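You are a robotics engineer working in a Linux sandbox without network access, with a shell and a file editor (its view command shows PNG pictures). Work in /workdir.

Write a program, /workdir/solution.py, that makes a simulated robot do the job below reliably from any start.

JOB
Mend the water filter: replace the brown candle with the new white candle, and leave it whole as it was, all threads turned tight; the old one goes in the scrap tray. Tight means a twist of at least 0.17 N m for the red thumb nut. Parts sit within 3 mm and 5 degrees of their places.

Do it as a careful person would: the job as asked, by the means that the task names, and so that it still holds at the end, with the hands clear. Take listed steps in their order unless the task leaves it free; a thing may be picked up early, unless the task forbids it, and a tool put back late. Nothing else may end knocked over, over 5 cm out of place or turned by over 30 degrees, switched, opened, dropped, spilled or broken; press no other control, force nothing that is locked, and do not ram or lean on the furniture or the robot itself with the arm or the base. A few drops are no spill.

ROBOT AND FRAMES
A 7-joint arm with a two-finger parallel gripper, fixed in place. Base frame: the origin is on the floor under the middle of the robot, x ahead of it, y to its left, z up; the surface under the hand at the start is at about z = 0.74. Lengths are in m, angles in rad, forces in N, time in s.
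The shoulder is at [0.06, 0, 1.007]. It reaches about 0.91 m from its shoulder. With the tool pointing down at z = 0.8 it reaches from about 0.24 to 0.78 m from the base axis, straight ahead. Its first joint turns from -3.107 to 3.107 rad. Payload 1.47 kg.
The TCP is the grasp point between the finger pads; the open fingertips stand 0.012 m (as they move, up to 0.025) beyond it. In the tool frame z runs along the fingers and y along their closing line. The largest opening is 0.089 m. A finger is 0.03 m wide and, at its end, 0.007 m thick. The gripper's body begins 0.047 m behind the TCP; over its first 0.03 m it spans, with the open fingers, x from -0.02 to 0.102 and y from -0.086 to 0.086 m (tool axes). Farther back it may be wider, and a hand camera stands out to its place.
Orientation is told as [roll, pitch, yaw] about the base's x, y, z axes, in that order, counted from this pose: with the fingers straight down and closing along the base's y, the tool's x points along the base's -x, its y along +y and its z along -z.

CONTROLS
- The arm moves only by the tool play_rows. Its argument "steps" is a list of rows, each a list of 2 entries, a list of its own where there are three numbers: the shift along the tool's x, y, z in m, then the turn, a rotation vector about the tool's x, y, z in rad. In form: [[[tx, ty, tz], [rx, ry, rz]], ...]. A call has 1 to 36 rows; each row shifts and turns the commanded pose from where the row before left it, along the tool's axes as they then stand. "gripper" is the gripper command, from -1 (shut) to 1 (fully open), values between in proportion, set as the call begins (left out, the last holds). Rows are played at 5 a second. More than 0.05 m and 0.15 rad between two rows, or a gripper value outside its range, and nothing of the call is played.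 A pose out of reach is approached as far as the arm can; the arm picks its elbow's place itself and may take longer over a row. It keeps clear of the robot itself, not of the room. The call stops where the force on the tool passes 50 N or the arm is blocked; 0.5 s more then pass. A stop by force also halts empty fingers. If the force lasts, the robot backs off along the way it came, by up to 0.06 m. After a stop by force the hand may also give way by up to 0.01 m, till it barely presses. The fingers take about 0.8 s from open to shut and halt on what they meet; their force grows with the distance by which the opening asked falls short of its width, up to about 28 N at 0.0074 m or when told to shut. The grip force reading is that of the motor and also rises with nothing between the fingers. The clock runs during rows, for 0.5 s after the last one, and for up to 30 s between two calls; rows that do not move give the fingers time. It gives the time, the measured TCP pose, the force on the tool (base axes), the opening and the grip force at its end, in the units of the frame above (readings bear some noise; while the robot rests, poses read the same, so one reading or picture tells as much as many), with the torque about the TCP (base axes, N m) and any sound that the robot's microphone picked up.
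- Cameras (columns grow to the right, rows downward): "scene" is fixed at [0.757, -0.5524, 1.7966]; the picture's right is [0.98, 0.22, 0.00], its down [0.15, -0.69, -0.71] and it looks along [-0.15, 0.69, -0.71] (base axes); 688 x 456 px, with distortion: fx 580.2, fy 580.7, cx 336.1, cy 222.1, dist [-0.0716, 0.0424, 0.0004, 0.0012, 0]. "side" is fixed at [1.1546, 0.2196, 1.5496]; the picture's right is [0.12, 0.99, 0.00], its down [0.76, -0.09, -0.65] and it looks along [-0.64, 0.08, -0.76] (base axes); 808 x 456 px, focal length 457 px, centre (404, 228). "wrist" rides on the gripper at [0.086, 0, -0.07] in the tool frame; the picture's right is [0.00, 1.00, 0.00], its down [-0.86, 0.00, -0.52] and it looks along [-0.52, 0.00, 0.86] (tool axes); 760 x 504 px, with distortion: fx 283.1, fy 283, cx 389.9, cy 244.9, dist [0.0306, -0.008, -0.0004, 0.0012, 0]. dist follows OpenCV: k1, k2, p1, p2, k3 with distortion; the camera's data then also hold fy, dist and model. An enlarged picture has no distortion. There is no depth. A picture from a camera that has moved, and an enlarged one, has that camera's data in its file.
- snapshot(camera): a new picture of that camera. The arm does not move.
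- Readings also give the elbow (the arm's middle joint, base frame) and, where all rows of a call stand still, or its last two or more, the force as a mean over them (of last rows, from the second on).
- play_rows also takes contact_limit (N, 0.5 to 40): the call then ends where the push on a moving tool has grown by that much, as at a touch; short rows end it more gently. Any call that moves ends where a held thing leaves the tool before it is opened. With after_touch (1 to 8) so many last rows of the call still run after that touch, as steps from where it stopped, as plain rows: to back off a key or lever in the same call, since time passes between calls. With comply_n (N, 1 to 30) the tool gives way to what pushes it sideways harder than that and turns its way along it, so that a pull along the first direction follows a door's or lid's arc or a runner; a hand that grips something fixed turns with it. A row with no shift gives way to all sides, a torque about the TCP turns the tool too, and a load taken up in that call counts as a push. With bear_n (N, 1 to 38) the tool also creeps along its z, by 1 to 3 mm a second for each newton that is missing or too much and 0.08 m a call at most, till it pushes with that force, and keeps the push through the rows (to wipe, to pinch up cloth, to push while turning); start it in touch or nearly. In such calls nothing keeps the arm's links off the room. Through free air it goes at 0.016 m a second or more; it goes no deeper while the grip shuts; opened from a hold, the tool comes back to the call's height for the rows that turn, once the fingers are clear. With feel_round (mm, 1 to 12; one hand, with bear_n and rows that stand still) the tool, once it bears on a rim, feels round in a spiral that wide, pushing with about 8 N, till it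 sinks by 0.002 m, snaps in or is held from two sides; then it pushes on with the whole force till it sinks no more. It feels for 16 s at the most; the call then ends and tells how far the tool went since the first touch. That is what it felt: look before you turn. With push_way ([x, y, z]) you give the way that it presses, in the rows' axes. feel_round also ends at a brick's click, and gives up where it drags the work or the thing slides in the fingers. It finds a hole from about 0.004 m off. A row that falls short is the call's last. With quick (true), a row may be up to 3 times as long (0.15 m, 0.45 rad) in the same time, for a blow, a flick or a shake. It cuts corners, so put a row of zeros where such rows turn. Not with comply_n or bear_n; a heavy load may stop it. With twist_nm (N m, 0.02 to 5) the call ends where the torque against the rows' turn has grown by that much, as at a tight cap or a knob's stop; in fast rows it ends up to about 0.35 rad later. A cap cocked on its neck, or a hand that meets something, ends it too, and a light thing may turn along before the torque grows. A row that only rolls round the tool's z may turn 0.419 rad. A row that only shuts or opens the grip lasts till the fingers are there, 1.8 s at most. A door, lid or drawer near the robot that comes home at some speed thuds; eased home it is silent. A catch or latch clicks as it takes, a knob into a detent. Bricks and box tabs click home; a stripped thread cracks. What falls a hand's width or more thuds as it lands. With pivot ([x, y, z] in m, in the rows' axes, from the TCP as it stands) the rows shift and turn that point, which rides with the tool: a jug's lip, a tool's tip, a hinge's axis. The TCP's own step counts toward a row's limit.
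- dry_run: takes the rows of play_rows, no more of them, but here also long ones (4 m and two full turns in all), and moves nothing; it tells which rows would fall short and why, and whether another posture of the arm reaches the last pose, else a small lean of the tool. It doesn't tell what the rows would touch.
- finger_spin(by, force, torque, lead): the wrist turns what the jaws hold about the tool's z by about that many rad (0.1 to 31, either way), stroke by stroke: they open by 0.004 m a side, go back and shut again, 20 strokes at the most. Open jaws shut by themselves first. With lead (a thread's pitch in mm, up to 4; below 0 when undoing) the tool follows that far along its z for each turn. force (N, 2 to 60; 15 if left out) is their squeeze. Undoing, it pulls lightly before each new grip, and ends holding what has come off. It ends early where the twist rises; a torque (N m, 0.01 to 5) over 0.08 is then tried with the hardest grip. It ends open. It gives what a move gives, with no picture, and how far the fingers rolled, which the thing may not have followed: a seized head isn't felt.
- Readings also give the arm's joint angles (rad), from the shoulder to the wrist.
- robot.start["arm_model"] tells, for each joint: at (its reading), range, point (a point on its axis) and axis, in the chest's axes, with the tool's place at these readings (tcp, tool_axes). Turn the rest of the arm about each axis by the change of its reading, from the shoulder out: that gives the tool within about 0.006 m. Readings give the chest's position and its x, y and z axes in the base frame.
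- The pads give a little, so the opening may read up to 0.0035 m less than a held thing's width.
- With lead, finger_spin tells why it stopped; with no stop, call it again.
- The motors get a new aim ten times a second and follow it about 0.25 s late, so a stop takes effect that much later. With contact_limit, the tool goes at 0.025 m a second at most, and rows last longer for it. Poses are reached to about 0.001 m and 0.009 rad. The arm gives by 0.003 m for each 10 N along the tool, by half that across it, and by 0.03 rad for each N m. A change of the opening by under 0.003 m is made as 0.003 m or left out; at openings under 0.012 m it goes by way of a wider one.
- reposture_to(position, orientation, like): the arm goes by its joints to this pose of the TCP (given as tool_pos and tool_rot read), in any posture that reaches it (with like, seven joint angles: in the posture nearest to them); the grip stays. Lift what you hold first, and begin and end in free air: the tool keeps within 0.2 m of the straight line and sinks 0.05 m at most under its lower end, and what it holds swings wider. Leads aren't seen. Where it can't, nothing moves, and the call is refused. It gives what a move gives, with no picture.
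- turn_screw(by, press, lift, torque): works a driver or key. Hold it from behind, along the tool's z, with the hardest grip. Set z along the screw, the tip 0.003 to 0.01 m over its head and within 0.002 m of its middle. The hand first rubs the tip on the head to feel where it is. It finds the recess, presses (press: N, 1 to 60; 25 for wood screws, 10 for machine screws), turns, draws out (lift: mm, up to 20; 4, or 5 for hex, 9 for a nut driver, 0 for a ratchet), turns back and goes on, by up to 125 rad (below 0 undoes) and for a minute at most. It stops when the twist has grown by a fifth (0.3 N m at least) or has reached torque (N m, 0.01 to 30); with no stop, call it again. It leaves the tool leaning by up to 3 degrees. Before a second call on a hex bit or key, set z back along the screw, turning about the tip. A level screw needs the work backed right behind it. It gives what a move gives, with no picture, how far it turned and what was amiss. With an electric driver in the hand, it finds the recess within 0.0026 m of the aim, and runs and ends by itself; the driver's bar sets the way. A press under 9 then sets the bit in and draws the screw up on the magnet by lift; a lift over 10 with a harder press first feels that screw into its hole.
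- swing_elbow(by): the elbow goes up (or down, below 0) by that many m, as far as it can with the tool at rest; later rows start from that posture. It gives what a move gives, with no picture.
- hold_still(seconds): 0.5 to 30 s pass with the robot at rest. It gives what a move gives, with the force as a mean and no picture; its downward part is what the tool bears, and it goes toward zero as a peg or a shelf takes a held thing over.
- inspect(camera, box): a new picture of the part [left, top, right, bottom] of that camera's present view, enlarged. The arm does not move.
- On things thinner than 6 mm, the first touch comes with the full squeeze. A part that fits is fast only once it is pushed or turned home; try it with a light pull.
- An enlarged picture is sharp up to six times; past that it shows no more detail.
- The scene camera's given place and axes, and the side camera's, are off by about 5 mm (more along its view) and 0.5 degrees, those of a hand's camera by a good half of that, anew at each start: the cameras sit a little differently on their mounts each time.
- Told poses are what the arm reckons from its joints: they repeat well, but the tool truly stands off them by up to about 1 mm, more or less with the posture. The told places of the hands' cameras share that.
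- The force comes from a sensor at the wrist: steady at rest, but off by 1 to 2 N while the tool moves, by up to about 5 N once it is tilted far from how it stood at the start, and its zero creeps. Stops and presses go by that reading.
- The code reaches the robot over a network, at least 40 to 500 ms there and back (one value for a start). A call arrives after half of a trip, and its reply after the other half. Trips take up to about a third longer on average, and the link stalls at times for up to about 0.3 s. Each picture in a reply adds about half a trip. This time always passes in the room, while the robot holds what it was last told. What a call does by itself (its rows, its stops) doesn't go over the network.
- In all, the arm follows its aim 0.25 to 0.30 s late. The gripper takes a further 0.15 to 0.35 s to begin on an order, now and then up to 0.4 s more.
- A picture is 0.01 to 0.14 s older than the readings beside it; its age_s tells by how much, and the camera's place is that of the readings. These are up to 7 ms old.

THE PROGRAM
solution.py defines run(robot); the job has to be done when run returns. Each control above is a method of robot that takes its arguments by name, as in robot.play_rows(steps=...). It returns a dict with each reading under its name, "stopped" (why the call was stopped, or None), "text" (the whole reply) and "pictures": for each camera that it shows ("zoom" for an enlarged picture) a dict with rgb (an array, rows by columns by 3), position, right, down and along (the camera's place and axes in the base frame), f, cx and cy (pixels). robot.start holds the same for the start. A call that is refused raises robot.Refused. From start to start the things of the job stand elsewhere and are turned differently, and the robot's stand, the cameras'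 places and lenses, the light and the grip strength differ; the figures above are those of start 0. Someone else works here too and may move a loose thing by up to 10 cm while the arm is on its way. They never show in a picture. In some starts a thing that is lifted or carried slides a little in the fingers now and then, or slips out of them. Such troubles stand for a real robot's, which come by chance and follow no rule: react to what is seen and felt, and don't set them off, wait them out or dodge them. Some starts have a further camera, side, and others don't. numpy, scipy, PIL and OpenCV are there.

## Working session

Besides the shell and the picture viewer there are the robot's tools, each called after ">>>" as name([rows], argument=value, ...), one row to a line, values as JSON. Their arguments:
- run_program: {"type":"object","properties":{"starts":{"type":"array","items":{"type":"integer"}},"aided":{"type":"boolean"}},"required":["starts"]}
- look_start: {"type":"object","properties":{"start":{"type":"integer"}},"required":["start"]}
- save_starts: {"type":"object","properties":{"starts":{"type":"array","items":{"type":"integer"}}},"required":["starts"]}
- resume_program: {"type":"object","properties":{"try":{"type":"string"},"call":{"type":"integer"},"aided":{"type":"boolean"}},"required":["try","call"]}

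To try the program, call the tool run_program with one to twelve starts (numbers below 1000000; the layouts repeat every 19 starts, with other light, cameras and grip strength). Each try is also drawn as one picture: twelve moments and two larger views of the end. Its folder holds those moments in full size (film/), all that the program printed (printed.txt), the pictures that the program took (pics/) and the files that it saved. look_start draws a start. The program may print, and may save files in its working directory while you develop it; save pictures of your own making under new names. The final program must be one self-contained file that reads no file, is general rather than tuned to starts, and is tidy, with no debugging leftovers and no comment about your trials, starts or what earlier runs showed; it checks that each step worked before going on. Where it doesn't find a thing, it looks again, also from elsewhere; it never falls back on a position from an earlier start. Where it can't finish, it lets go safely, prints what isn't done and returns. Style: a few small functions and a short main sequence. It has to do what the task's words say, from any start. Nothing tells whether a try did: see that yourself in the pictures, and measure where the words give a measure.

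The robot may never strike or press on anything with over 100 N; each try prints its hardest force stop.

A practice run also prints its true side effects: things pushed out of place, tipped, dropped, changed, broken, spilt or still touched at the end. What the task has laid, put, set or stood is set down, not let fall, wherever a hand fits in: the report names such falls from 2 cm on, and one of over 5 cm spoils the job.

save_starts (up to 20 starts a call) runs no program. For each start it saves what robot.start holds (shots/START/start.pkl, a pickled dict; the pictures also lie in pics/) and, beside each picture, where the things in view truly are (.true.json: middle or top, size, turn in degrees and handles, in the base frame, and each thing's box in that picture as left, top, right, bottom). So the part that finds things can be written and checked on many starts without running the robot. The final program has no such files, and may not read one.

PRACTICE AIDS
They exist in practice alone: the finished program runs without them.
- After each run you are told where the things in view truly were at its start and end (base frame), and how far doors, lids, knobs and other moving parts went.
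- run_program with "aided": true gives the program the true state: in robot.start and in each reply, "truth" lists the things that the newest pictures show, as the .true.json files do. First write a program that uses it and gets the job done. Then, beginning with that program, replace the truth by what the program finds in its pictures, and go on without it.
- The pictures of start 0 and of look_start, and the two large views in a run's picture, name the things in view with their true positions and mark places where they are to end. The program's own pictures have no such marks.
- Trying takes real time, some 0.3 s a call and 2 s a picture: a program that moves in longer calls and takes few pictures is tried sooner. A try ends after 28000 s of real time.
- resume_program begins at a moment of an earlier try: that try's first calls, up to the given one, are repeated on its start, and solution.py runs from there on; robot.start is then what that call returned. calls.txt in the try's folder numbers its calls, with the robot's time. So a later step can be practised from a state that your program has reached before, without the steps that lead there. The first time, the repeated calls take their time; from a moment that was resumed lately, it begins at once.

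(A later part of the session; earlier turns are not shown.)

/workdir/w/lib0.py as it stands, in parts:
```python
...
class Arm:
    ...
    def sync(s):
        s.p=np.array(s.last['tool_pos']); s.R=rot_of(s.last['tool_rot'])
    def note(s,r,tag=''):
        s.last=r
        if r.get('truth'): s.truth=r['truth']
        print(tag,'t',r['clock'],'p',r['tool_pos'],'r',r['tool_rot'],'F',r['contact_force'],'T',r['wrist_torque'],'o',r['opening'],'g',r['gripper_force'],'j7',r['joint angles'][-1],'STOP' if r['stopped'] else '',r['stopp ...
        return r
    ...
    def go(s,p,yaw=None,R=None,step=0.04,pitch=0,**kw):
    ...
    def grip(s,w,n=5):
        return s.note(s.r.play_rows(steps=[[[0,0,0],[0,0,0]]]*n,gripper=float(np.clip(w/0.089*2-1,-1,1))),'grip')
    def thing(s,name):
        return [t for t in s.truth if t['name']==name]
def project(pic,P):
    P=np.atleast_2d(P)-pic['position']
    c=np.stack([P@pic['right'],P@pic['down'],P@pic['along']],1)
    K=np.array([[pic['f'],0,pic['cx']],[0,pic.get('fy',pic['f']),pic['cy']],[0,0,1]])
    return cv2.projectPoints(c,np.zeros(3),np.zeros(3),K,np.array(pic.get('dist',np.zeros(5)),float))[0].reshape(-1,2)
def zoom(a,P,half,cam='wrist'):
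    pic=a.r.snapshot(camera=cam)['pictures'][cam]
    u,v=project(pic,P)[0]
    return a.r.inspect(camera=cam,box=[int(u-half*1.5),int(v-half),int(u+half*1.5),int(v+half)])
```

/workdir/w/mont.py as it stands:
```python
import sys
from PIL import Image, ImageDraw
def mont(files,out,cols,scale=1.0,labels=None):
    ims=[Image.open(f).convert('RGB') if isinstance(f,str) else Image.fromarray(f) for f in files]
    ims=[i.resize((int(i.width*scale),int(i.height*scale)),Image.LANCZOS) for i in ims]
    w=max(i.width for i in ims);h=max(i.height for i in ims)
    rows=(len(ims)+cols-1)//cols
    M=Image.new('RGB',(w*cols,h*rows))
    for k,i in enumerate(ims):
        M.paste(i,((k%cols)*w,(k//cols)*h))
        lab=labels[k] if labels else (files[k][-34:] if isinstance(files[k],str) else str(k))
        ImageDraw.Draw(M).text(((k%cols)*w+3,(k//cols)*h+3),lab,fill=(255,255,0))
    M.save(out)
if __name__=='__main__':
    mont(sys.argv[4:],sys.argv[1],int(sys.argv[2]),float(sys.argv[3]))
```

View /workdir/w/m1.png

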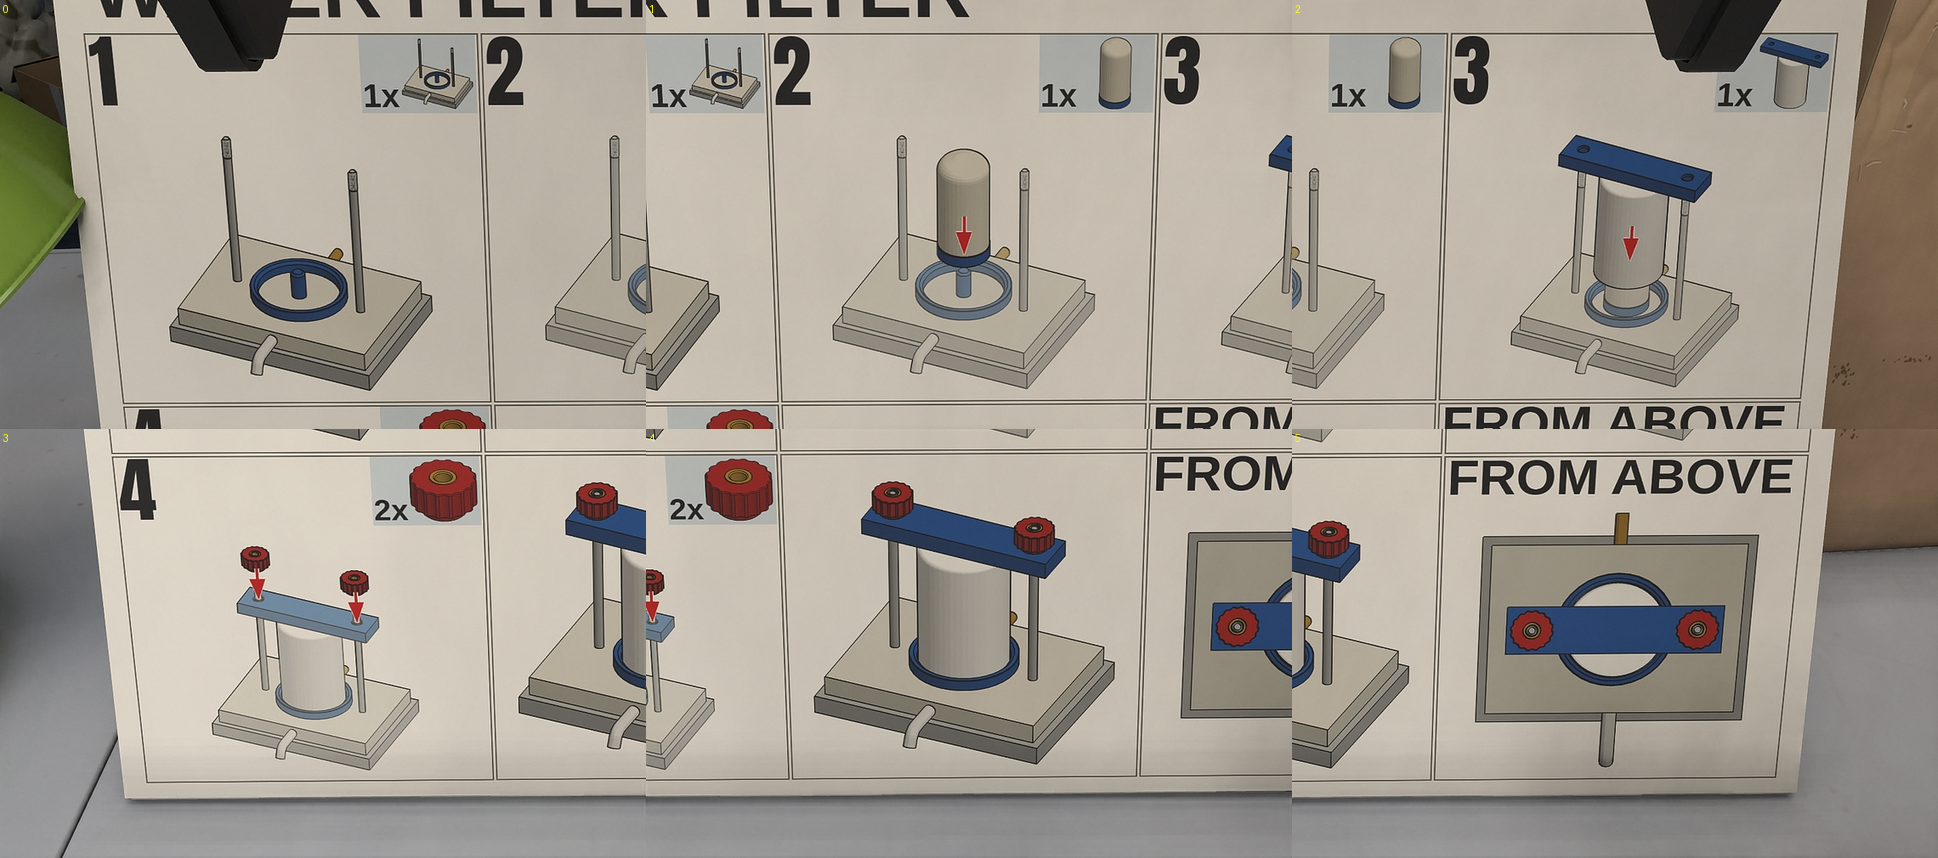

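```bash
cd /workdir; d=$(ls -d runs/* | tail -1); python3 w/mont.py w/m1.png 3 0.7 $d/pics/*zoom.png $d/pics/003_wrist.png $d/pics/009_wrist.png $d/pics/024_wrist.png
```

```text
(no output)
```

View /workdir/w/m1.png

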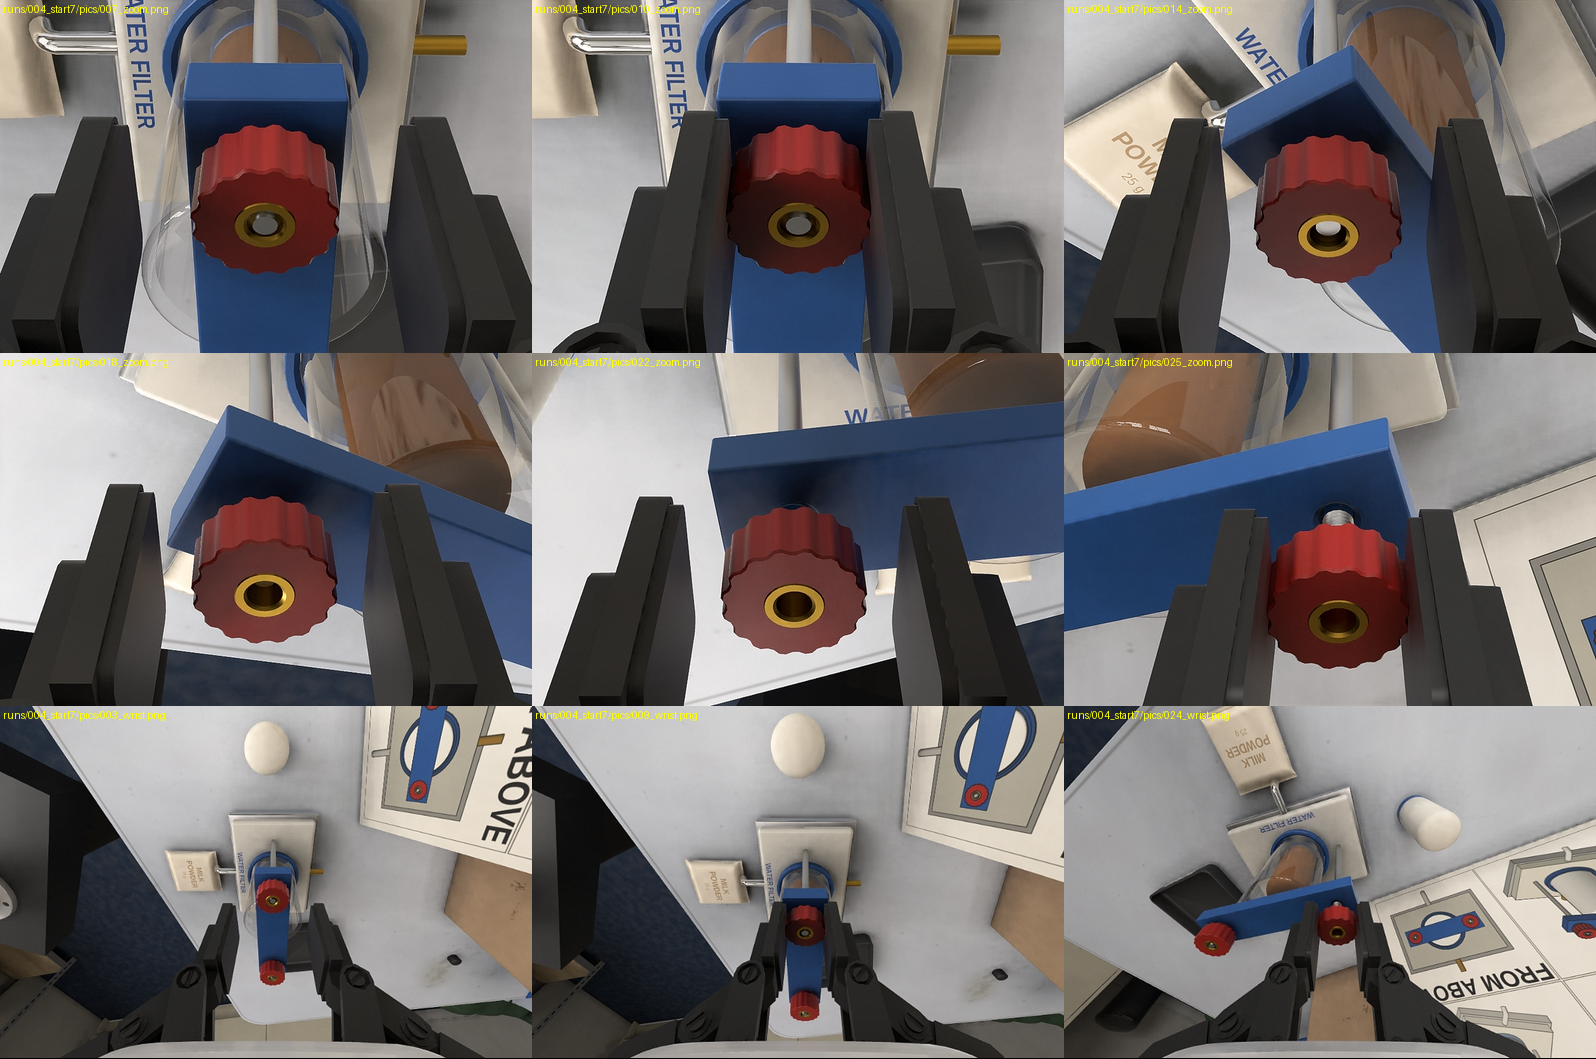

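```bash
cd /workdir; cat > w/ortho.py <<'E'
import sys,pickle,json,numpy as np,cv2
sys.path.insert(0,'w')
from lib0 import *
from mont import mont
def ortho(pic,z=0.74,res=0.003,x0=0.0,x1=1.1,y0=-0.6,y1=0.9):
    xs=np.arange(x1,x0,-res); ys=np.arange(y1,y0,-res)
    X,Y=np.meshgrid(xs,ys,indexing='ij')
    P=np.stack([X,Y,np.full_like(X,z)],-1).reshape(-1,3)
    uv=project(pic,P).reshape(*X.shape,2).astype(np.float32)
    im=cv2.remap(pic['rgb'],uv[...,0],uv[...,1],cv2.INTER_LINEAR)
    for r in (0.3,0.78): cv2.circle(im,(int(y1/res),int(x1/res)),int(r/res),(255,0,0),1)
    for k in np.arange(-0.6,1.1,0.2):
        cv2.line(im,(int((y1-k)/res),0),(int((y1-k)/res),8),(0,255,0)); cv2.line(im,(0,int((x1-k)/res)),(8,int((x1-k)/res)),(0,255,0))
    return im
if __name__=='__main__':
    L=[0,1,4,6,7,10,11,12,13,14,16,18]
    mont([ortho(pickle.load(open(f'shots/{i}/start.pkl','rb'))['pictures']['scene']) for i in L],'w/m1.png',4,0.95,[str(i) for i in L])
    for i in range(19):
        s=pickle.load(open(f'shots/{i}/start.pkl','rb')); print(i,s['chest position'],s['joint angles'],[(c,p['rgb'].shape[:2],p['f']) for c,p in s['pictures'].items()], (s['pictures']['wrist']['position']-s['tool_pos']).round(4),s['pictures']['wrist']['along'])
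E
python3 w/ortho.py
```

```text
0 [0.0001, -0.0001, 1.0069] [0.953, -0.293, 0.002, 2.005, 0.0, 1.429, -2.187] [('scene', (456, 688), 580.2), ('wrist', (504, 760), 283.1), ('side', (456, 808), 457.0)] [-0.0858 -0.0004  0.0707] [ 5.182e-01 -1.000e-04 -8.553e-01]
1 [-0.0, -0.0001, 1.0071] [-1.733, -0.867, 0.899, 2.087, 0.642, 1.663, 2.161] [('scene', (456, 688), 542.3), ('wrist', (504, 760), 283.1), ('side', (456, 808), 626.4)] [-0.0864  0.0005  0.0706] [ 5.152e-01  6.000e-04 -8.570e-01]
2 [-0.0, 0.0002, 1.0069] [1.096, -0.654, -0.503, 2.112, -0.298, 1.618, -2.473] [('scene', (456, 688), 580.2), ('wrist', (504, 760), 283.1), ('side', (456, 808), 626.4)] [-0.0863 -0.0006  0.0704] [ 5.178e-01  5.000e-04 -8.555e-01]
3 [0.0001, -0.0, 1.007] [-0.579, -0.37, 0.248, 1.936, 0.089, 1.566, 2.794] [('scene', (456, 688), 519.7), ('wrist', (504, 760), 283.1), ('side', (456, 808), 626.4)] [-0.086   0.0005  0.0709] [ 5.177e-01  5.000e-04 -8.556e-01]
4 [-0.0, -0.0001, 1.0071] [1.306, -0.267, 0.031, 1.787, 0.009, 1.621, -1.806] [('scene', (456, 688), 580.2), ('wrist', (504, 760), 283.1), ('side', (456, 808), 489.1)] [-0.0865 -0.0005  0.0705] [ 5.165e-01 -1.000e-04 -8.563e-01]
5 [0.0002, 0.0, 1.0068] [0.874, -0.058, 0.014, 1.836, 0.002, 1.367, -2.255] [('scene', (456, 688), 580.2), ('wrist', (504, 760), 283.1), ('side', (456, 808), 589.2)] [-0.0855  0.0004  0.0711] [ 0.5161 -0.0017 -0.8565]
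6 [0.0001, -0.0, 1.0071] [-0.78, -0.278, 0.454, 1.843, 0.12, 1.548, 2.798] [('scene', (456, 688), 580.2), ('wrist', (504, 760), 283.1), ('side', (456, 808), 623.2)] [-0.0868  0.0007  0.0707] [ 0.5168 -0.0014 -0.8562]
7 [0.0001, 0.0, 1.0069] [0.649, 0.012, -0.122, 1.669, 0.002, 1.459, -2.615] [('scene', (456, 688), 580.2), ('wrist', (504, 760), 283.1), ('side', (456, 808), 626.4)] [-0.0868  0.0003  0.0706] [ 5.175e-01  5.000e-04 -8.558e-01]
8 [0.0002, 0.0, 1.0069] [1.353, 0.066, 0.007, 1.641, -0.002, 1.433, -1.784] [('scene', (456, 688), 534.7), ('wrist', (504, 760), 283.1), ('side', (456, 808), 485.3)] [-0.0869  0.0001  0.0707] [ 5.185e-01  8.000e-04 -8.552e-01]
9 [0.0001, 0.0001, 1.0072] [1.096, -0.485, -0.504, 2.155, -0.23, 1.422, -2.466] [('scene', (456, 688), 580.2), ('wrist', (504, 760), 283.1), ('side', (456, 808), 553.0)] [-0.0869  0.0001  0.0706] [ 5.179e-01 -5.000e-04 -8.555e-01]
10 [-0.0, 0.0001, 1.007] [1.1, -0.314, 0.007, 2.033, 0.002, 1.422, -2.035] [('scene', (456, 688), 524.1), ('wrist', (504, 760), 283.1), ('side', (456, 808), 626.4)] [-0.0855 -0.0001  0.0707] [ 5.183e-01  1.000e-04 -8.552e-01]
11 [-0.0002, 0.0, 1.0069] [-1.534, -0.773, 0.908, 1.787, 0.609, 1.841, 2.532] [('scene', (456, 688), 580.2), ('wrist', (504, 760), 283.1), ('side', (456, 808), 626.4)] [-0.0861 -0.0007  0.0706] [ 0.5185 -0.0009 -0.8551]
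12 [0.0001, 0.0, 1.007] [0.984, -0.429, 0.003, 2.084, 0.005, 1.487, -2.155] [('scene', (456, 688), 580.2), ('wrist', (504, 760), 283.1), ('side', (456, 808), 626.4)] [-0.0856 -0.0003  0.0709] [ 0.5141  0.0017 -0.8577]
13 [0.0001, -0.0, 1.0069] [0.466, 0.014, 0.066, 1.665, 0.0, 1.461, -2.611] [('scene', (456, 688), 565.6), ('wrist', (504, 760), 283.1), ('side', (456, 808), 626.4)] [-0.0858 -0.0007  0.0706] [ 0.5179  0.0019 -0.8554]
14 [-0.0, 0.0001, 1.0072] [1.216, -0.356, 0.003, 2.105, 0.002, 1.393, -1.923] [('scene', (456, 688), 580.2), ('wrist', (504, 760), 283.1), ('side', (456, 808), 581.4)] [-0.0867  0.0003  0.0708] [ 0.5177  0.0014 -0.8555]
15 [0.0, -0.0001, 1.007] [1.021, 0.077, 0.024, 1.477, -0.002, 1.587, -2.098] [('scene', (456, 688), 580.2), ('wrist', (504, 760), 283.1), ('side', (456, 808), 626.4)] [-0.086   0.0002  0.0709] [ 0.5169  0.0018 -0.8561]
16 [0.0001, -0.0, 1.007] [0.649, 0.023, 0.038, 1.761, -0.002, 1.358, -2.454] [('scene', (456, 688), 580.2), ('wrist', (504, 760), 283.1), ('side', (456, 808), 626.4)] [-0.0869  0.0003  0.0704] [ 5.168e-01 -4.000e-04 -8.561e-01]
17 [0.0003, 0.0001, 1.0069] [-1.665, -0.771, 0.911, 1.756, 0.611, 1.864, 2.423] [('scene', (456, 688), 580.2), ('wrist', (504, 760), 283.1), ('side', (456, 808), 626.4)] [-0.0862 -0.0001  0.0708] [ 5.164e-01 -3.000e-04 -8.564e-01]
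18 [0.0001, 0.0, 1.007] [0.949, -0.026, 0.017, 1.712, 0.0, 1.456, -2.175] [('scene', (456, 688), 580.2), ('wrist', (504, 760), 283.1), ('side', (456, 808), 476.8)] [-0.0868 -0.0001  0.0709] [ 5.175e-01 -1.000e-04 -8.557e-01]
```

View /workdir/w/m1.png

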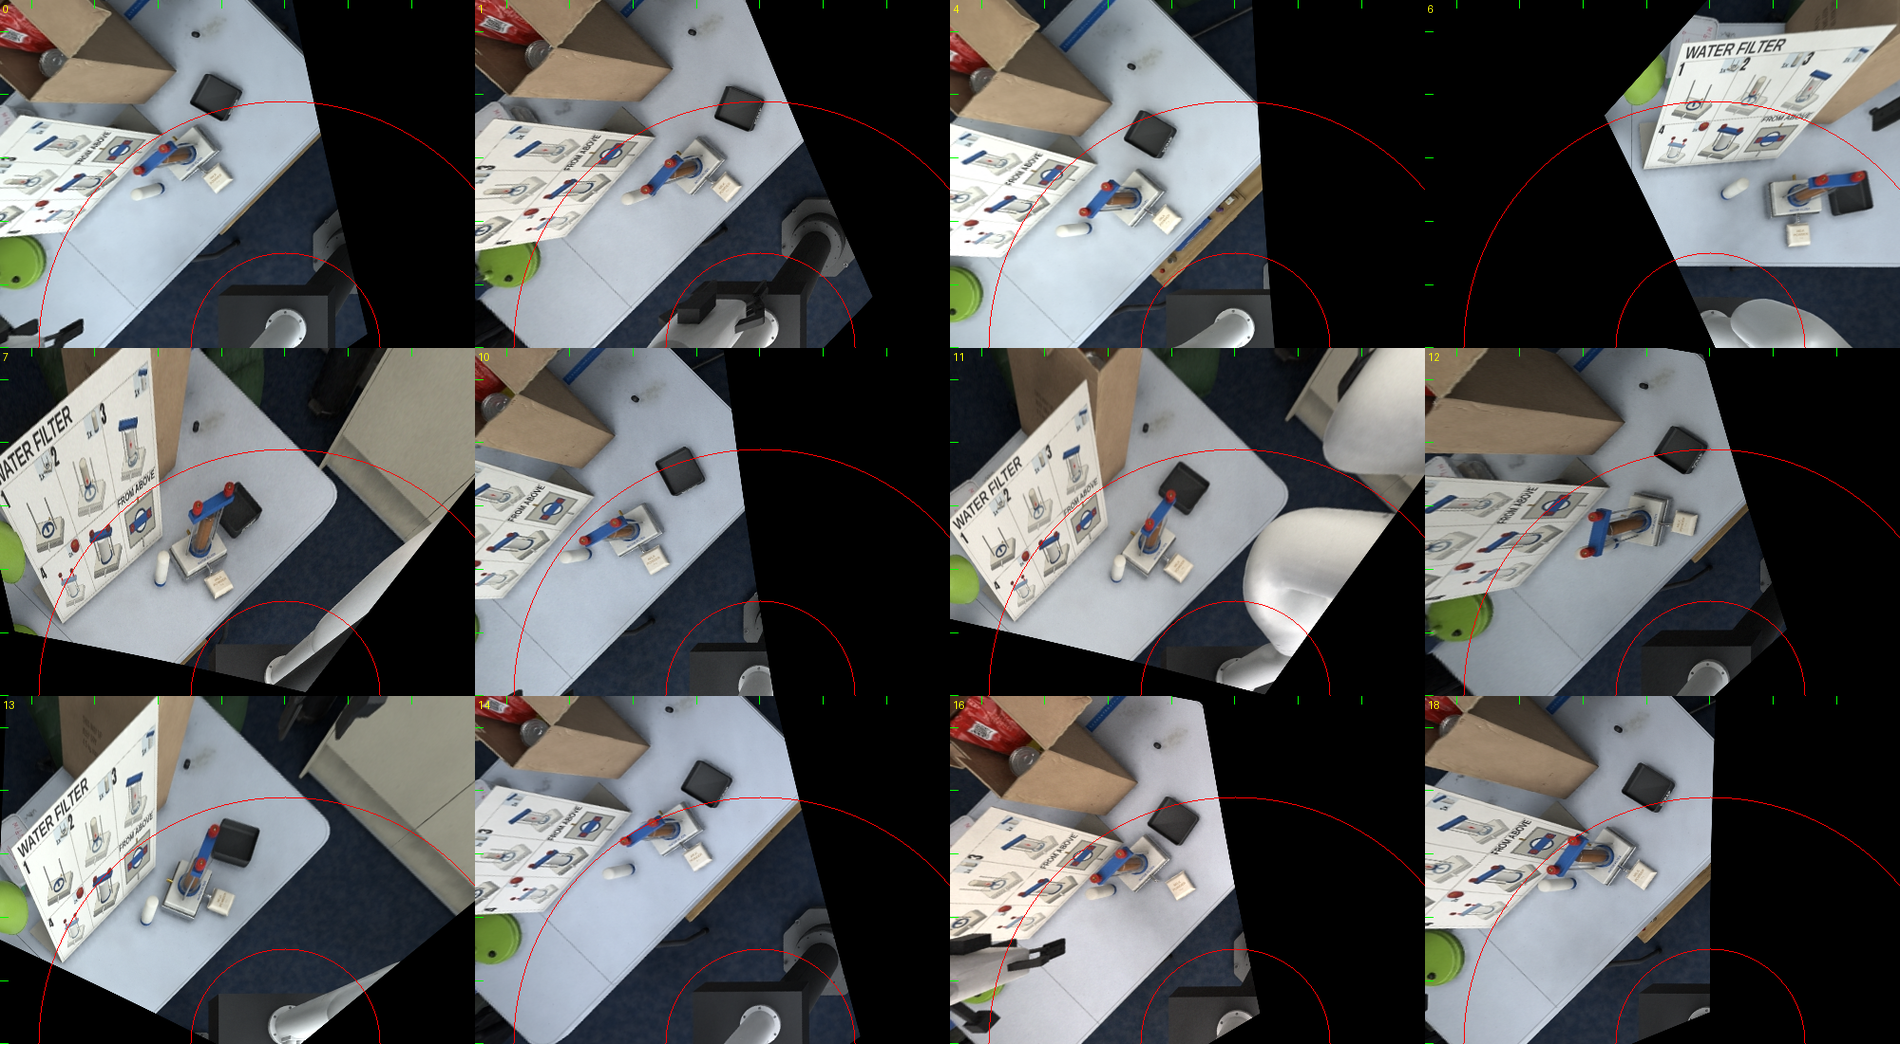

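```bash
cd /workdir; cat w/lib0.py > solution.py; cat >> solution.py <<'E'
def snap(a): 
    r=a.r.snapshot(camera='wrist'); a.truth=r['truth']; return r
def down(a,z,lim=4):
    return a.go([a.p[0],a.p[1],z],contact_limit=lim,step=0.01)
def up(a,z,**k): return a.go([a.p[0],a.p[1],z],**k)
def run(robot):
    a=Arm(robot)
    h=a.thing('filter housing')[0]; c=np.array(h['centre']); yaw=np.radians(h['yaw'])
    nuts=[np.array(t['centre']) for t in a.thing('red thumb nut')]
    w=np.array(a.thing('white candle')[0]['centre']); tray=a.thing('scrap tray')[0]; tray=np.array(tray.get('top',tray.get('centre')))
    spots=[(0.28,0.30),(0.23,0.35)]; hs=(0.22,0.47)
    for n,s in zip(nuts,spots):
        a.go([n[0],n[1],0.97],yaw,gripper=0.0)
        a.go([n[0],n[1],0.92],yaw)
        a.go([n[0],n[1],0.900],yaw,contact_limit=4)
        for i in range(5):
            r=robot.finger_spin(by=-31,force=20,lead=-1.5,torque=0.5)
            a.note(r,'spin'); print(r.get('fingers rolled'),r.get('strokes'))
            if r['opening']<0.026: break
        a.sync()
        up(a,0.95); a.go([s[0],s[1],0.95],yaw); up(a,0.79); zoom(a,a.p-[0,0,0.02],70); down(a,0.755); a.grip(0.045); zoom(a,a.p-[0,0,0.02],70); up(a,0.95)
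    a.go([c[0],c[1],0.95],yaw,gripper=0.1)
    zoom(a,c+[0,0,0.05],120)
    down(a,0.886); a.grip(0); zoom(a,c+[0,0,0.05],150)
    up(a,0.91,step=0.005); zoom(a,c+[0,0,0.05],150);up(a,1.02,step=0.02); zoom(a,c+[0,0,0.1],150)
    a.go([hs[0],hs[1],1.02],yaw); up(a,0.875); down(a,0.84); a.grip(0.05); up(a,0.95); snap(a)
    a.go([c[0],c[1],0.95],yaw,gripper=0.25); snap(a);zoom(a,c,90)
    down(a,0.852); a.grip(0); zoom(a,c+[0,0,0.02],120)
    up(a,0.88,step=0.003,contact_limit=30); up(a,0.98); zoom(a,c-[0,0,0.03],50)
    a.go([tray[0],tray[1],0.98],yaw); up(a,0.85); down(a,0.81); a.grip(0.06); up(a,0.97)
    f=np.array([-np.sin(yaw),np.cos(yaw),0])
    a.go([c[0],c[1],0.97],yaw); snap(a)
    a.go([c[0],c[1],0.92]-0.03*f,yaw+np.pi/2); zoom(a,c-[0,0,0.03],50); zoom(a,c+[0,0,0.06],120)
    a.go([c[0],c[1],0.95]-0.11*f,yaw+np.pi/2)
    a.go([c[0],c[1],0.83]-0.09*f,yaw+np.pi/2,pitch=-0.6); zoom(a,c-[0,0,0.03],50); zoom(a,c+[0,0,0.03],140); zoom(a,nuts[0],45)
    a.go([c[0],c[1],0.97]-0.11*f,yaw+np.pi/2)
    a.go([w[0],w[1],0.97],yaw); snap(a)
    up(a,0.86); snap(a); down(a,0.822); a.grip(0); zoom(a,w,120); up(a,0.98)
    a.go([c[0],c[1],0.98],yaw); up(a,0.895); snap(a); zoom(a,c,120)
    down(a,0.845,6); snap(a); print(a.thing('white candle'))
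E
```

```text
(no output)
```

>>> run_program(starts=[7], aided=true)

```text
start 7: the program crashed; ended at 449 s after 81 calls; force stops 0; side effects: none; picture: runs/005_start7/film.png
truly, at the start (base frame, m): filter base middle [0.434, 0.272, 0.814], turned -59.0 degrees; white candle middle [0.365, 0.391, 0.78], turned -44.0 degrees; filter housing middle [0.44, 0.276, 0.821], turned -59.0 degrees; red thumb nut middle [0.417, 0.315, 0.88], turned -59.0 degrees; red thumb nut middle [0.464, 0.236, 0.88], turned -59.0 degrees; brown candle middle [0.44, 0.276, 0.81], turned -59.0 degrees; scrap tray top [0.573, 0.157, 0.744], turned -50.0 degrees; milk powder sachet middle [0.348, 0.209, 0.748], turned -59.0 degrees; scrap tray middle [0.573, 0.157, 0.751], turned -50.0 degrees; locking tongue middle [0.72, 0.575, 1.017], turned to -6.0 degrees (shut 0.0, open 60.0); locking tab middle [0.728, 0.567, 1.001], turned to -0.0 degrees (shut 0.0, open 90.0); water filter leaflet middle [0.42, 0.59, 0.883], turned -49.0 degrees; cardboard box lid middle [0.884, 0.4, 1.029], turned to 179.5 degrees (shut 0.0, open 180.0)
truly, at the end (base frame, m): filter base middle [0.434, 0.272, 0.814], turned -59.0 degrees; white candle middle [0.365, 0.391, 0.78], turned -44.0 degrees; filter housing middle [0.221, 0.47, 0.791], turned -59.0 degrees; red thumb nut middle [0.28, 0.299, 0.747], turned -60.0 degrees; red thumb nut middle [0.229, 0.349, 0.747], turned -61.0 degrees; brown candle middle [0.572, 0.157, 0.784], turned -60.0 degrees; scrap tray top [0.573, 0.157, 0.744], turned -50.0 degrees; milk powder sachet middle [0.348, 0.209, 0.748], turned -59.0 degrees; scrap tray middle [0.573, 0.157, 0.751], turned -50.0 degrees; water filter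 leaflet middle [0.42, 0.59, 0.883], turned -49.0 degrees
truly, parts that move: locking tongue turns from 0 (shut) to 60 (open) degrees: -6 at the start, -6 to -6 on the way, -6 at the end; locking tab turns from 0 (shut) to 90 (open) degrees: -0 at the start, -0 to -0 on the way, -0 at the end; cardboard box lid turns from 0 (shut) to 180 (open) degrees: 179.5 at the start, 179.5 to 179.5 on the way, 179.5 at the end; lamp shade turns from -50 (shut) to 40 (open) degrees: 0 at the start, 0 to 0 on the way, 0 at the end; lamp gooseneck turns from -70 (shut) to 70 (open) degrees: 0 at the start, 0 to 0 on the way, 0 at the end; lamp neck turns from -35 (shut) to 30 (open) degrees: 0.2 at the start, 0.2 to 0.2 on the way, 0.2 at the end; tuck flap turns from 0 (shut) to 90 (open) degrees: 3 at the start, 3 to 3 on the way, 3 at the end
, -0.03, 0.01] o 0.0357 g 28.3 j7 -1.421  
go t 431.1 p [0.4385, 0.275, 0.9803] r [-0.002, 0.002, -1.032] F [-0.4, 0.4, -0.7] T [-0.06, -0.05, 0.01] o 0.0357 g 28.3 j7 -1.491  
go t 433.1 p [0.5718, 0.156, 0.9792] r [-0.002, 0.0, -1.032] F [-0.5, 0.0, -1.0] T [0.01, -0.08, 0.01] o 0.0357 g 27.9 j7 -1.749  
go t 434.4 p [0.5711, 0.1566, 0.8498] r [0.0, 0.0, -1.033] F [-0.5, 0.4, -0.7] T [-0.05, -0.07, 0.02] o 0.0357 g 27.5 j7 -1.695  
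go t 436.4 p [0.5719, 0.1566, 0.8261] r [-0.002, 0.0, -1.031] F [-0.2, 0.2, 0.0] T [-0.03, -0.01, 0.01] o 0.0357 g 27.8 j7 -1.681 STOP stopped in row 4: the force on the tool changed by as much as was asked; the commanded pose now lies on the row's line, as far along as the tool got
grip t 438.4 p [0.5719, 0.1566, 0.8262] r [-0.002, 0.0, -1.031] F [-0.1, 0.4, 0.1] T [-0.06, -0.02, 0.01] o 0.0597 g 0.1 j7 -1.681  
go t 439.8 p [0.5707, 0.1553, 0.9697] r [0.0, 0.002, -1.031] F [-0.2, 0.2, -0.2] T [-0.02, -0.02, 0.02] o 0.0597 g 0.1 j7 -1.749  
go t 441.3 p [0.4394, 0.2753, 0.9693] r [-0.002, 0.0, -1.033] F [-0.4, 0.3, 0.1] T [-0.03, -0.05, 0.03] o 0.0597 g 0.1 j7 -1.482  
go t 444.4 p [0.4139, 0.2598, 0.919] r [-0.002, 0.003, 0.546] F [-0.2, 0.4, 0.4] T [-0.05, -0.03, 0.02] o 0.0597 g 0.0 j7 -3.075  
go t 446.4 p [0.3452, 0.218, 0.9484] r [0.0, 0.0, 0.543] F [-0.5, 0.0, -0.1] T [0.0, -0.05, 0.02] o 0.0597 g 0.0 j7 -3.065  
go t 448.1 p [0.3623, 0.2288, 0.8286] r [-0.002, -0.588, 0.546] F [-0.2, 0.3, 0.0] T [-0.02, -0.02, 0.0] o 0.0597 g 0.0 j7 -2.845  
Traceback (most recent call last):
  File "solution.py", line 79, in run
    a.go([c[0],c[1],0.83]-0.09*f,yaw+np.pi/2,pitch=-0.6); zoom(a,c-[0,0,0.03],50); zoom(a,c+[0,0,0.03],140); zoom(a,nuts[0],45)
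                                                                                   ~~~~^^^^^^^^^^^^^^^^^^^^
  File "solution.py", line 44, in zoom
    return a.r.inspect(camera=cam,box=[int(u-half*1.5),int(v-half),int(u+half*1.5),int(v+half)])
           ~~~~~~~~~~~^^^^^^^^^^^^^^^^^^^^^^^^^^^^^^^^^^^^^^^^^^^^^^^^^^^^^^^^^^^^^^^^^^^^^^^^^^
Refused: 538 is not a number from 0 to 504
```

```bash
cd /workdir; d=$(ls -d runs/* | tail -1); cut -c1-190 $d/printed.txt; ls $d/pics/*.png | xargs -n1 basename | tr '\n' ' '
```

```text
go t 2.2 p [0.4165, 0.3148, 0.9701] r [0.002, 0.002, -1.028] F [0.0, 0.2, 0.2] T [-0.03, -0.01, 0.01] o 0.0441 g 0.1 j7 -1.393  
go t 3.2 p [0.4175, 0.3149, 0.9199] r [0.0, 0.002, -1.03] F [0.0, 0.0, -0.1] T [0.01, -0.01, 0.01] o 0.0441 g 0.0 j7 -1.393  
go t 4.6 p [0.4172, 0.3144, 0.8995] r [0.0, 0.002, -1.03] F [-0.3, 0.1, 0.0] T [-0.01, -0.05, 0.02] o 0.0441 g 0.0 j7 -1.393  
spin t 79.8 p [0.4166, 0.3153, 0.9026] r [0.003, 0.0, 0.19] F [0.2, 0.0, 0.2] T [0.0, 0.02, 0.02] o 0.0357 g 0.0 j7 -2.578  
-16.93 6
spin t 153.8 p [0.417, 0.3154, 0.9065] r [-0.002, -0.005, 0.366] F [0.0, -0.1, -0.2] T [0.02, -0.02, 0.02] o 0.036 g 0.1 j7 -2.738  
-15.882 6
spin t 186.0 p [0.4162, 0.3156, 0.9127] r [0.005, -0.007, 0.365] F [-0.4, 0.0, -0.4] T [0.0, -0.07, 0.01] o 0.024 g 28.2 j7 -2.749 STOP it has come off its thread and is still held
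-6.283 3
go t 186.9 p [0.4159, 0.315, 0.9501] r [0.005, -0.007, 0.365] F [0.1, 0.0, -0.2] T [0.0, 0.0, 0.01] o 0.024 g 28.2 j7 -2.772  
go t 189.6 p [0.2796, 0.2989, 0.9497] r [0.002, 0.004, -1.028] F [-0.2, 0.0, 0.1] T [-0.01, -0.03, 0.01] o 0.024 g 27.8 j7 -1.388  
go t 191.0 p [0.2801, 0.2997, 0.7909] r [0.002, 0.002, -1.026] F [0.1, 0.3, -0.2] T [-0.04, 0.01, 0.02] o 0.024 g 28.5 j7 -1.145  
go t 193.0 p [0.28, 0.2992, 0.7682] r [0.002, 0.002, -1.026] F [0.0, 0.0, 0.0] T [-0.01, -0.03, 0.02] o 0.024 g 27.8 j7 -1.042 STOP stopped in row 4: the force on the tool changed by as much
grip t 195.0 p [0.28, 0.2992, 0.7682] r [0.002, 0.002, -1.026] F [-0.1, 0.1, -0.2] T [-0.01, -0.02, 0.01] o 0.0447 g 0.1 j7 -1.042  
go t 196.8 p [0.2798, 0.2994, 0.9501] r [0.005, 0.003, -1.026] F [0.0, 0.4, -0.3] T [-0.06, 0.0, 0.01] o 0.0447 g 0.1 j7 -1.391  
go t 199.2 p [0.4637, 0.2376, 0.9709] r [0.002, 0.002, -1.026] F [0.0, 0.2, 0.1] T [-0.03, -0.01, 0.02] o 0.0447 g 0.0 j7 -1.588  
go t 200.9 p [0.4642, 0.2361, 0.9203] r [0.002, 0.002, -1.026] F [0.0, 0.2, 0.0] T [-0.03, -0.01, 0.01] o 0.0447 g 0.1 j7 -1.569  
go t 202.3 p [0.4641, 0.2362, 0.9004] r [0.002, 0.002, -1.026] F [-0.2, 0.2, -0.1] T [-0.02, -0.03, 0.02] o 0.0447 g 0.2 j7 -1.557  
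spin t 264.9 p [0.4645, 0.2363, 0.9029] r [0.012, -0.011, 0.026] F [-0.2, 0.2, 0.0] T [-0.04, -0.03, 0.01] o 0.036 g 0.0 j7 -2.621  
-13.614 5
spin t 328.1 p [0.4643, 0.2359, 0.9058] r [0.007, 0.005, 0.035] F [0.2, 0.3, -0.2] T [-0.03, 0.03, 0.01] o 0.036 g 0.1 j7 -2.635  
-12.566 5
spin t 387.2 p [0.4649, 0.2359, 0.9133] r [-0.007, 0.014, 0.038] F [-0.1, 0.3, -0.1] T [-0.04, -0.02, 0.02] o 0.024 g 27.4 j7 -2.628 STOP it has come off its thread and is still held
-12.566 5
go t 388.0 p [0.4645, 0.236, 0.9504] r [-0.007, 0.014, 0.038] F [0.2, 0.0, 0.0] T [0.01, 0.04, 0.0] o 0.024 g 28.0 j7 -2.644  
go t 390.2 p [0.2291, 0.3493, 0.9502] r [-0.002, -0.003, -1.026] F [0.0, 0.3, -0.1] T [-0.05, 0.0, 0.02] o 0.024 g 27.9 j7 -1.197  
go t 391.8 p [0.2299, 0.3494, 0.7899] r [-0.002, -0.002, -1.024] F [-0.3, 0.4, 0.1] T [-0.05, -0.05, 0.02] o 0.024 g 28.0 j7 -0.88  
go t 393.8 p [0.2293, 0.3494, 0.769] r [0.002, 0.003, -1.026] F [-0.2, 0.5, 0.8] T [-0.01, 0.01, 0.02] o 0.024 g 27.9 j7 -0.791 STOP stopped in row 4: the force on the tool changed by as muc
grip t 395.9 p [0.2293, 0.3493, 0.769] r [0.002, 0.003, -1.026] F [-0.1, 0.2, 0.1] T [-0.02, -0.02, 0.02] o 0.0447 g 0.0 j7 -0.791  
go t 397.7 p [0.2294, 0.3498, 0.9499] r [0.002, 0.0, -1.024] F [-0.3, 0.1, 0.3] T [0.0, -0.05, 0.02] o 0.0447 g 0.1 j7 -1.21  
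go t 399.7 p [0.4411, 0.2761, 0.95] r [-0.002, 0.002, -1.032] F [0.1, 0.2, 0.0] T [-0.01, 0.01, 0.01] o 0.0489 g 0.0 j7 -1.473  
go t 403.0 p [0.4403, 0.2761, 0.8863] r [0.0, 0.0, -1.032] F [-0.3, 0.2, 0.0] T [-0.02, -0.03, 0.01] o 0.0489 g 0.0 j7 -1.429  
grip t 405.2 p [0.4408, 0.2765, 0.8877] r [0.0, -0.002, -1.031] F [-0.4, -0.3, 2.7] T [0.01, 0.02, 0.02] o 0.0279 g 27.7 j7 -1.428  
go t 407.0 p [0.4402, 0.2762, 0.9102] r [0.0, -0.003, -1.031] F [0.0, 0.3, -1.1] T [-0.03, 0.01, 0.02] o 0.0279 g 28.1 j7 -1.445  
go t 409.0 p [0.4406, 0.2767, 1.0209] r [0.0, -0.002, -1.031] F [0.0, 0.0, -1.0] T [0.01, 0.01, 0.01] o 0.0279 g 28.2 j7 -1.491  
go t 411.4 p [0.2211, 0.471, 1.0191] r [-0.002, -0.003, -1.031] F [0.3, 0.5, -1.1] T [-0.05, 0.04, 0.02] o 0.0279 g 28.1 j7 -0.81  
go t 412.9 p [0.2203, 0.4695, 0.8739] r [-0.002, -0.003, -1.031] F [0.1, 0.3, -0.9] T [-0.05, 0.01, 0.01] o 0.0279 g 28.0 j7 -0.675  
go t 414.7 p [0.2212, 0.4706, 0.8574] r [-0.002, -0.003, -1.031] F [0.0, -0.3, 0.7] T [-0.02, 0.02, 0.02] o 0.0279 g 28.1 j7 -0.649 STOP stopped in row 3: the force on the tool changed by as
grip t 416.8 p [0.2212, 0.4706, 0.8574] r [-0.002, -0.003, -1.031] F [0.0, 0.4, 0.0] T [-0.06, 0.01, 0.02] o 0.0504 g 0.0 j7 -0.649  
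go t 418.0 p [0.2207, 0.4698, 0.9501] r [0.0, -0.002, -1.031] F [0.3, 0.5, 0.1] T [-0.06, 0.02, 0.01] o 0.0504 g 0.0 j7 -0.766  
go t 420.3 p [0.4389, 0.2758, 0.9503] r [0.0, 0.0, -1.03] F [-0.3, 0.3, 0.3] T [-0.03, -0.03, 0.01] o 0.0552 g 0.0 j7 -1.475  
go t 425.1 p [0.4388, 0.2756, 0.8517] r [0.0, -0.003, -1.032] F [-0.1, 0.1, 0.2] T [0.0, -0.02, 0.02] o 0.0552 g 0.1 j7 -1.382  
grip t 427.1 p [0.4394, 0.2756, 0.8526] r [0.005, 0.001, -1.031] F [1.7, 1.9, 0.0] T [0.05, -0.16, 0.02] o 0.0357 g 27.8 j7 -1.389  
go t 429.9 p [0.4387, 0.2754, 0.8799] r [-0.002, 0.002, -1.032] F [-0.2, 0.1, -0.9] T [-0.01, -0.03, 0.01] o 0.0357 g 28.3 j7 -1.421  
go t 431.1 p [0.4385, 0.275, 0.9803] r [-0.002, 0.002, -1.032] F [-0.4, 0.4, -0.7] T [-0.06, -0.05, 0.01] o 0.0357 g 28.3 j7 -1.491  
go t 433.1 p [0.5718, 0.156, 0.9792] r [-0.002, 0.0, -1.032] F [-0.5, 0.0, -1.0] T [0.01, -0.08, 0.01] o 0.0357 g 27.9 j7 -1.749  
go t 434.4 p [0.5711, 0.1566, 0.8498] r [0.0, 0.0, -1.033] F [-0.5, 0.4, -0.7] T [-0.05, -0.07, 0.02] o 0.0357 g 27.5 j7 -1.695  
go t 436.4 p [0.5719, 0.1566, 0.8261] r [-0.002, 0.0, -1.031] F [-0.2, 0.2, 0.0] T [-0.03, -0.01, 0.01] o 0.0357 g 27.8 j7 -1.681 STOP stopped in row 4: the force on the tool changed by as m
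grip t 438.4 p [0.5719, 0.1566, 0.8262] r [-0.002, 0.0, -1.031] F [-0.1, 0.4, 0.1] T [-0.06, -0.02, 0.01] o 0.0597 g 0.1 j7 -1.681  
go t 439.8 p [0.5707, 0.1553, 0.9697] r [0.0, 0.002, -1.031] F [-0.2, 0.2, -0.2] T [-0.02, -0.02, 0.02] o 0.0597 g 0.1 j7 -1.749  
go t 441.3 p [0.4394, 0.2753, 0.9693] r [-0.002, 0.0, -1.033] F [-0.4, 0.3, 0.1] T [-0.03, -0.05, 0.03] o 0.0597 g 0.1 j7 -1.482  
go t 444.4 p [0.4139, 0.2598, 0.919] r [-0.002, 0.003, 0.546] F [-0.2, 0.4, 0.4] T [-0.05, -0.03, 0.02] o 0.0597 g 0.0 j7 -3.075  
go t 446.4 p [0.3452, 0.218, 0.9484] r [0.0, 0.0, 0.543] F [-0.5, 0.0, -0.1] T [0.0, -0.05, 0.02] o 0.0597 g 0.0 j7 -3.065  
go t 448.1 p [0.3623, 0.2288, 0.8286] r [-0.002, -0.588, 0.546] F [-0.2, 0.3, 0.0] T [-0.02, -0.02, 0.0] o 0.0597 g 0.0 j7 -2.845  
Traceback (most recent call last):
  File "solution.py", line 79, in run
    a.go([c[0],c[1],0.83]-0.09*f,yaw+np.pi/2,pitch=-0.6); zoom(a,c-[0,0,0.03],50); zoom(a,c+[0,0,0.03],140); zoom(a,nuts[0],45)
                                                                                   ~~~~^^^^^^^^^^^^^^^^^^^^
  File "solution.py", line 44, in zoom
    return a.r.inspect(camera=cam,box=[int(u-half*1.5),int(v-half),int(u+half*1.5),int(v+half)])
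           ~~~~~~~~~~~^^^^^^^^^^^^^^^^^^^^^^^^^^^^^^^^^^^^^^^^^^^^^^^^^^^^^^^^^^^^^^^^^^^^^^^^^^
Refused: 538 is not a number from 0 to 504
000_scene.png 000_side.png 000_wrist.png 013_wrist.png 014_zoom.png 017_wrist.png 018_zoom.png 033_wrist.png 034_zoom.png 037_wrist.png 038_zoom.png 041_wrist.png 042_zoom.png 045_wrist.png 046_zoom.png 048_wrist.png 049_zoom.png 052_wrist.png 053_zoom.png 059_wrist.png 061_wrist.png 062_wrist.png 063_zoom.png 066_wrist.png 067_zoom.png 071_wrist.png 072_zoom.png 079_wrist.png 081_wrist.png 082_zoom.png 083_wrist.png 084_zoom.png 087_wrist.png 088_zoom.png 089_wrist.png 
```

```bash
cd /workdir; d=runs/005_start7/pics; python3 w/mont.py w/m1.png 3 0.8 $d/{018,042,046,053,063,067,072,082,084,088}_zoom.png $d/{059,079}_wrist.png
```

```text
(no output)
```

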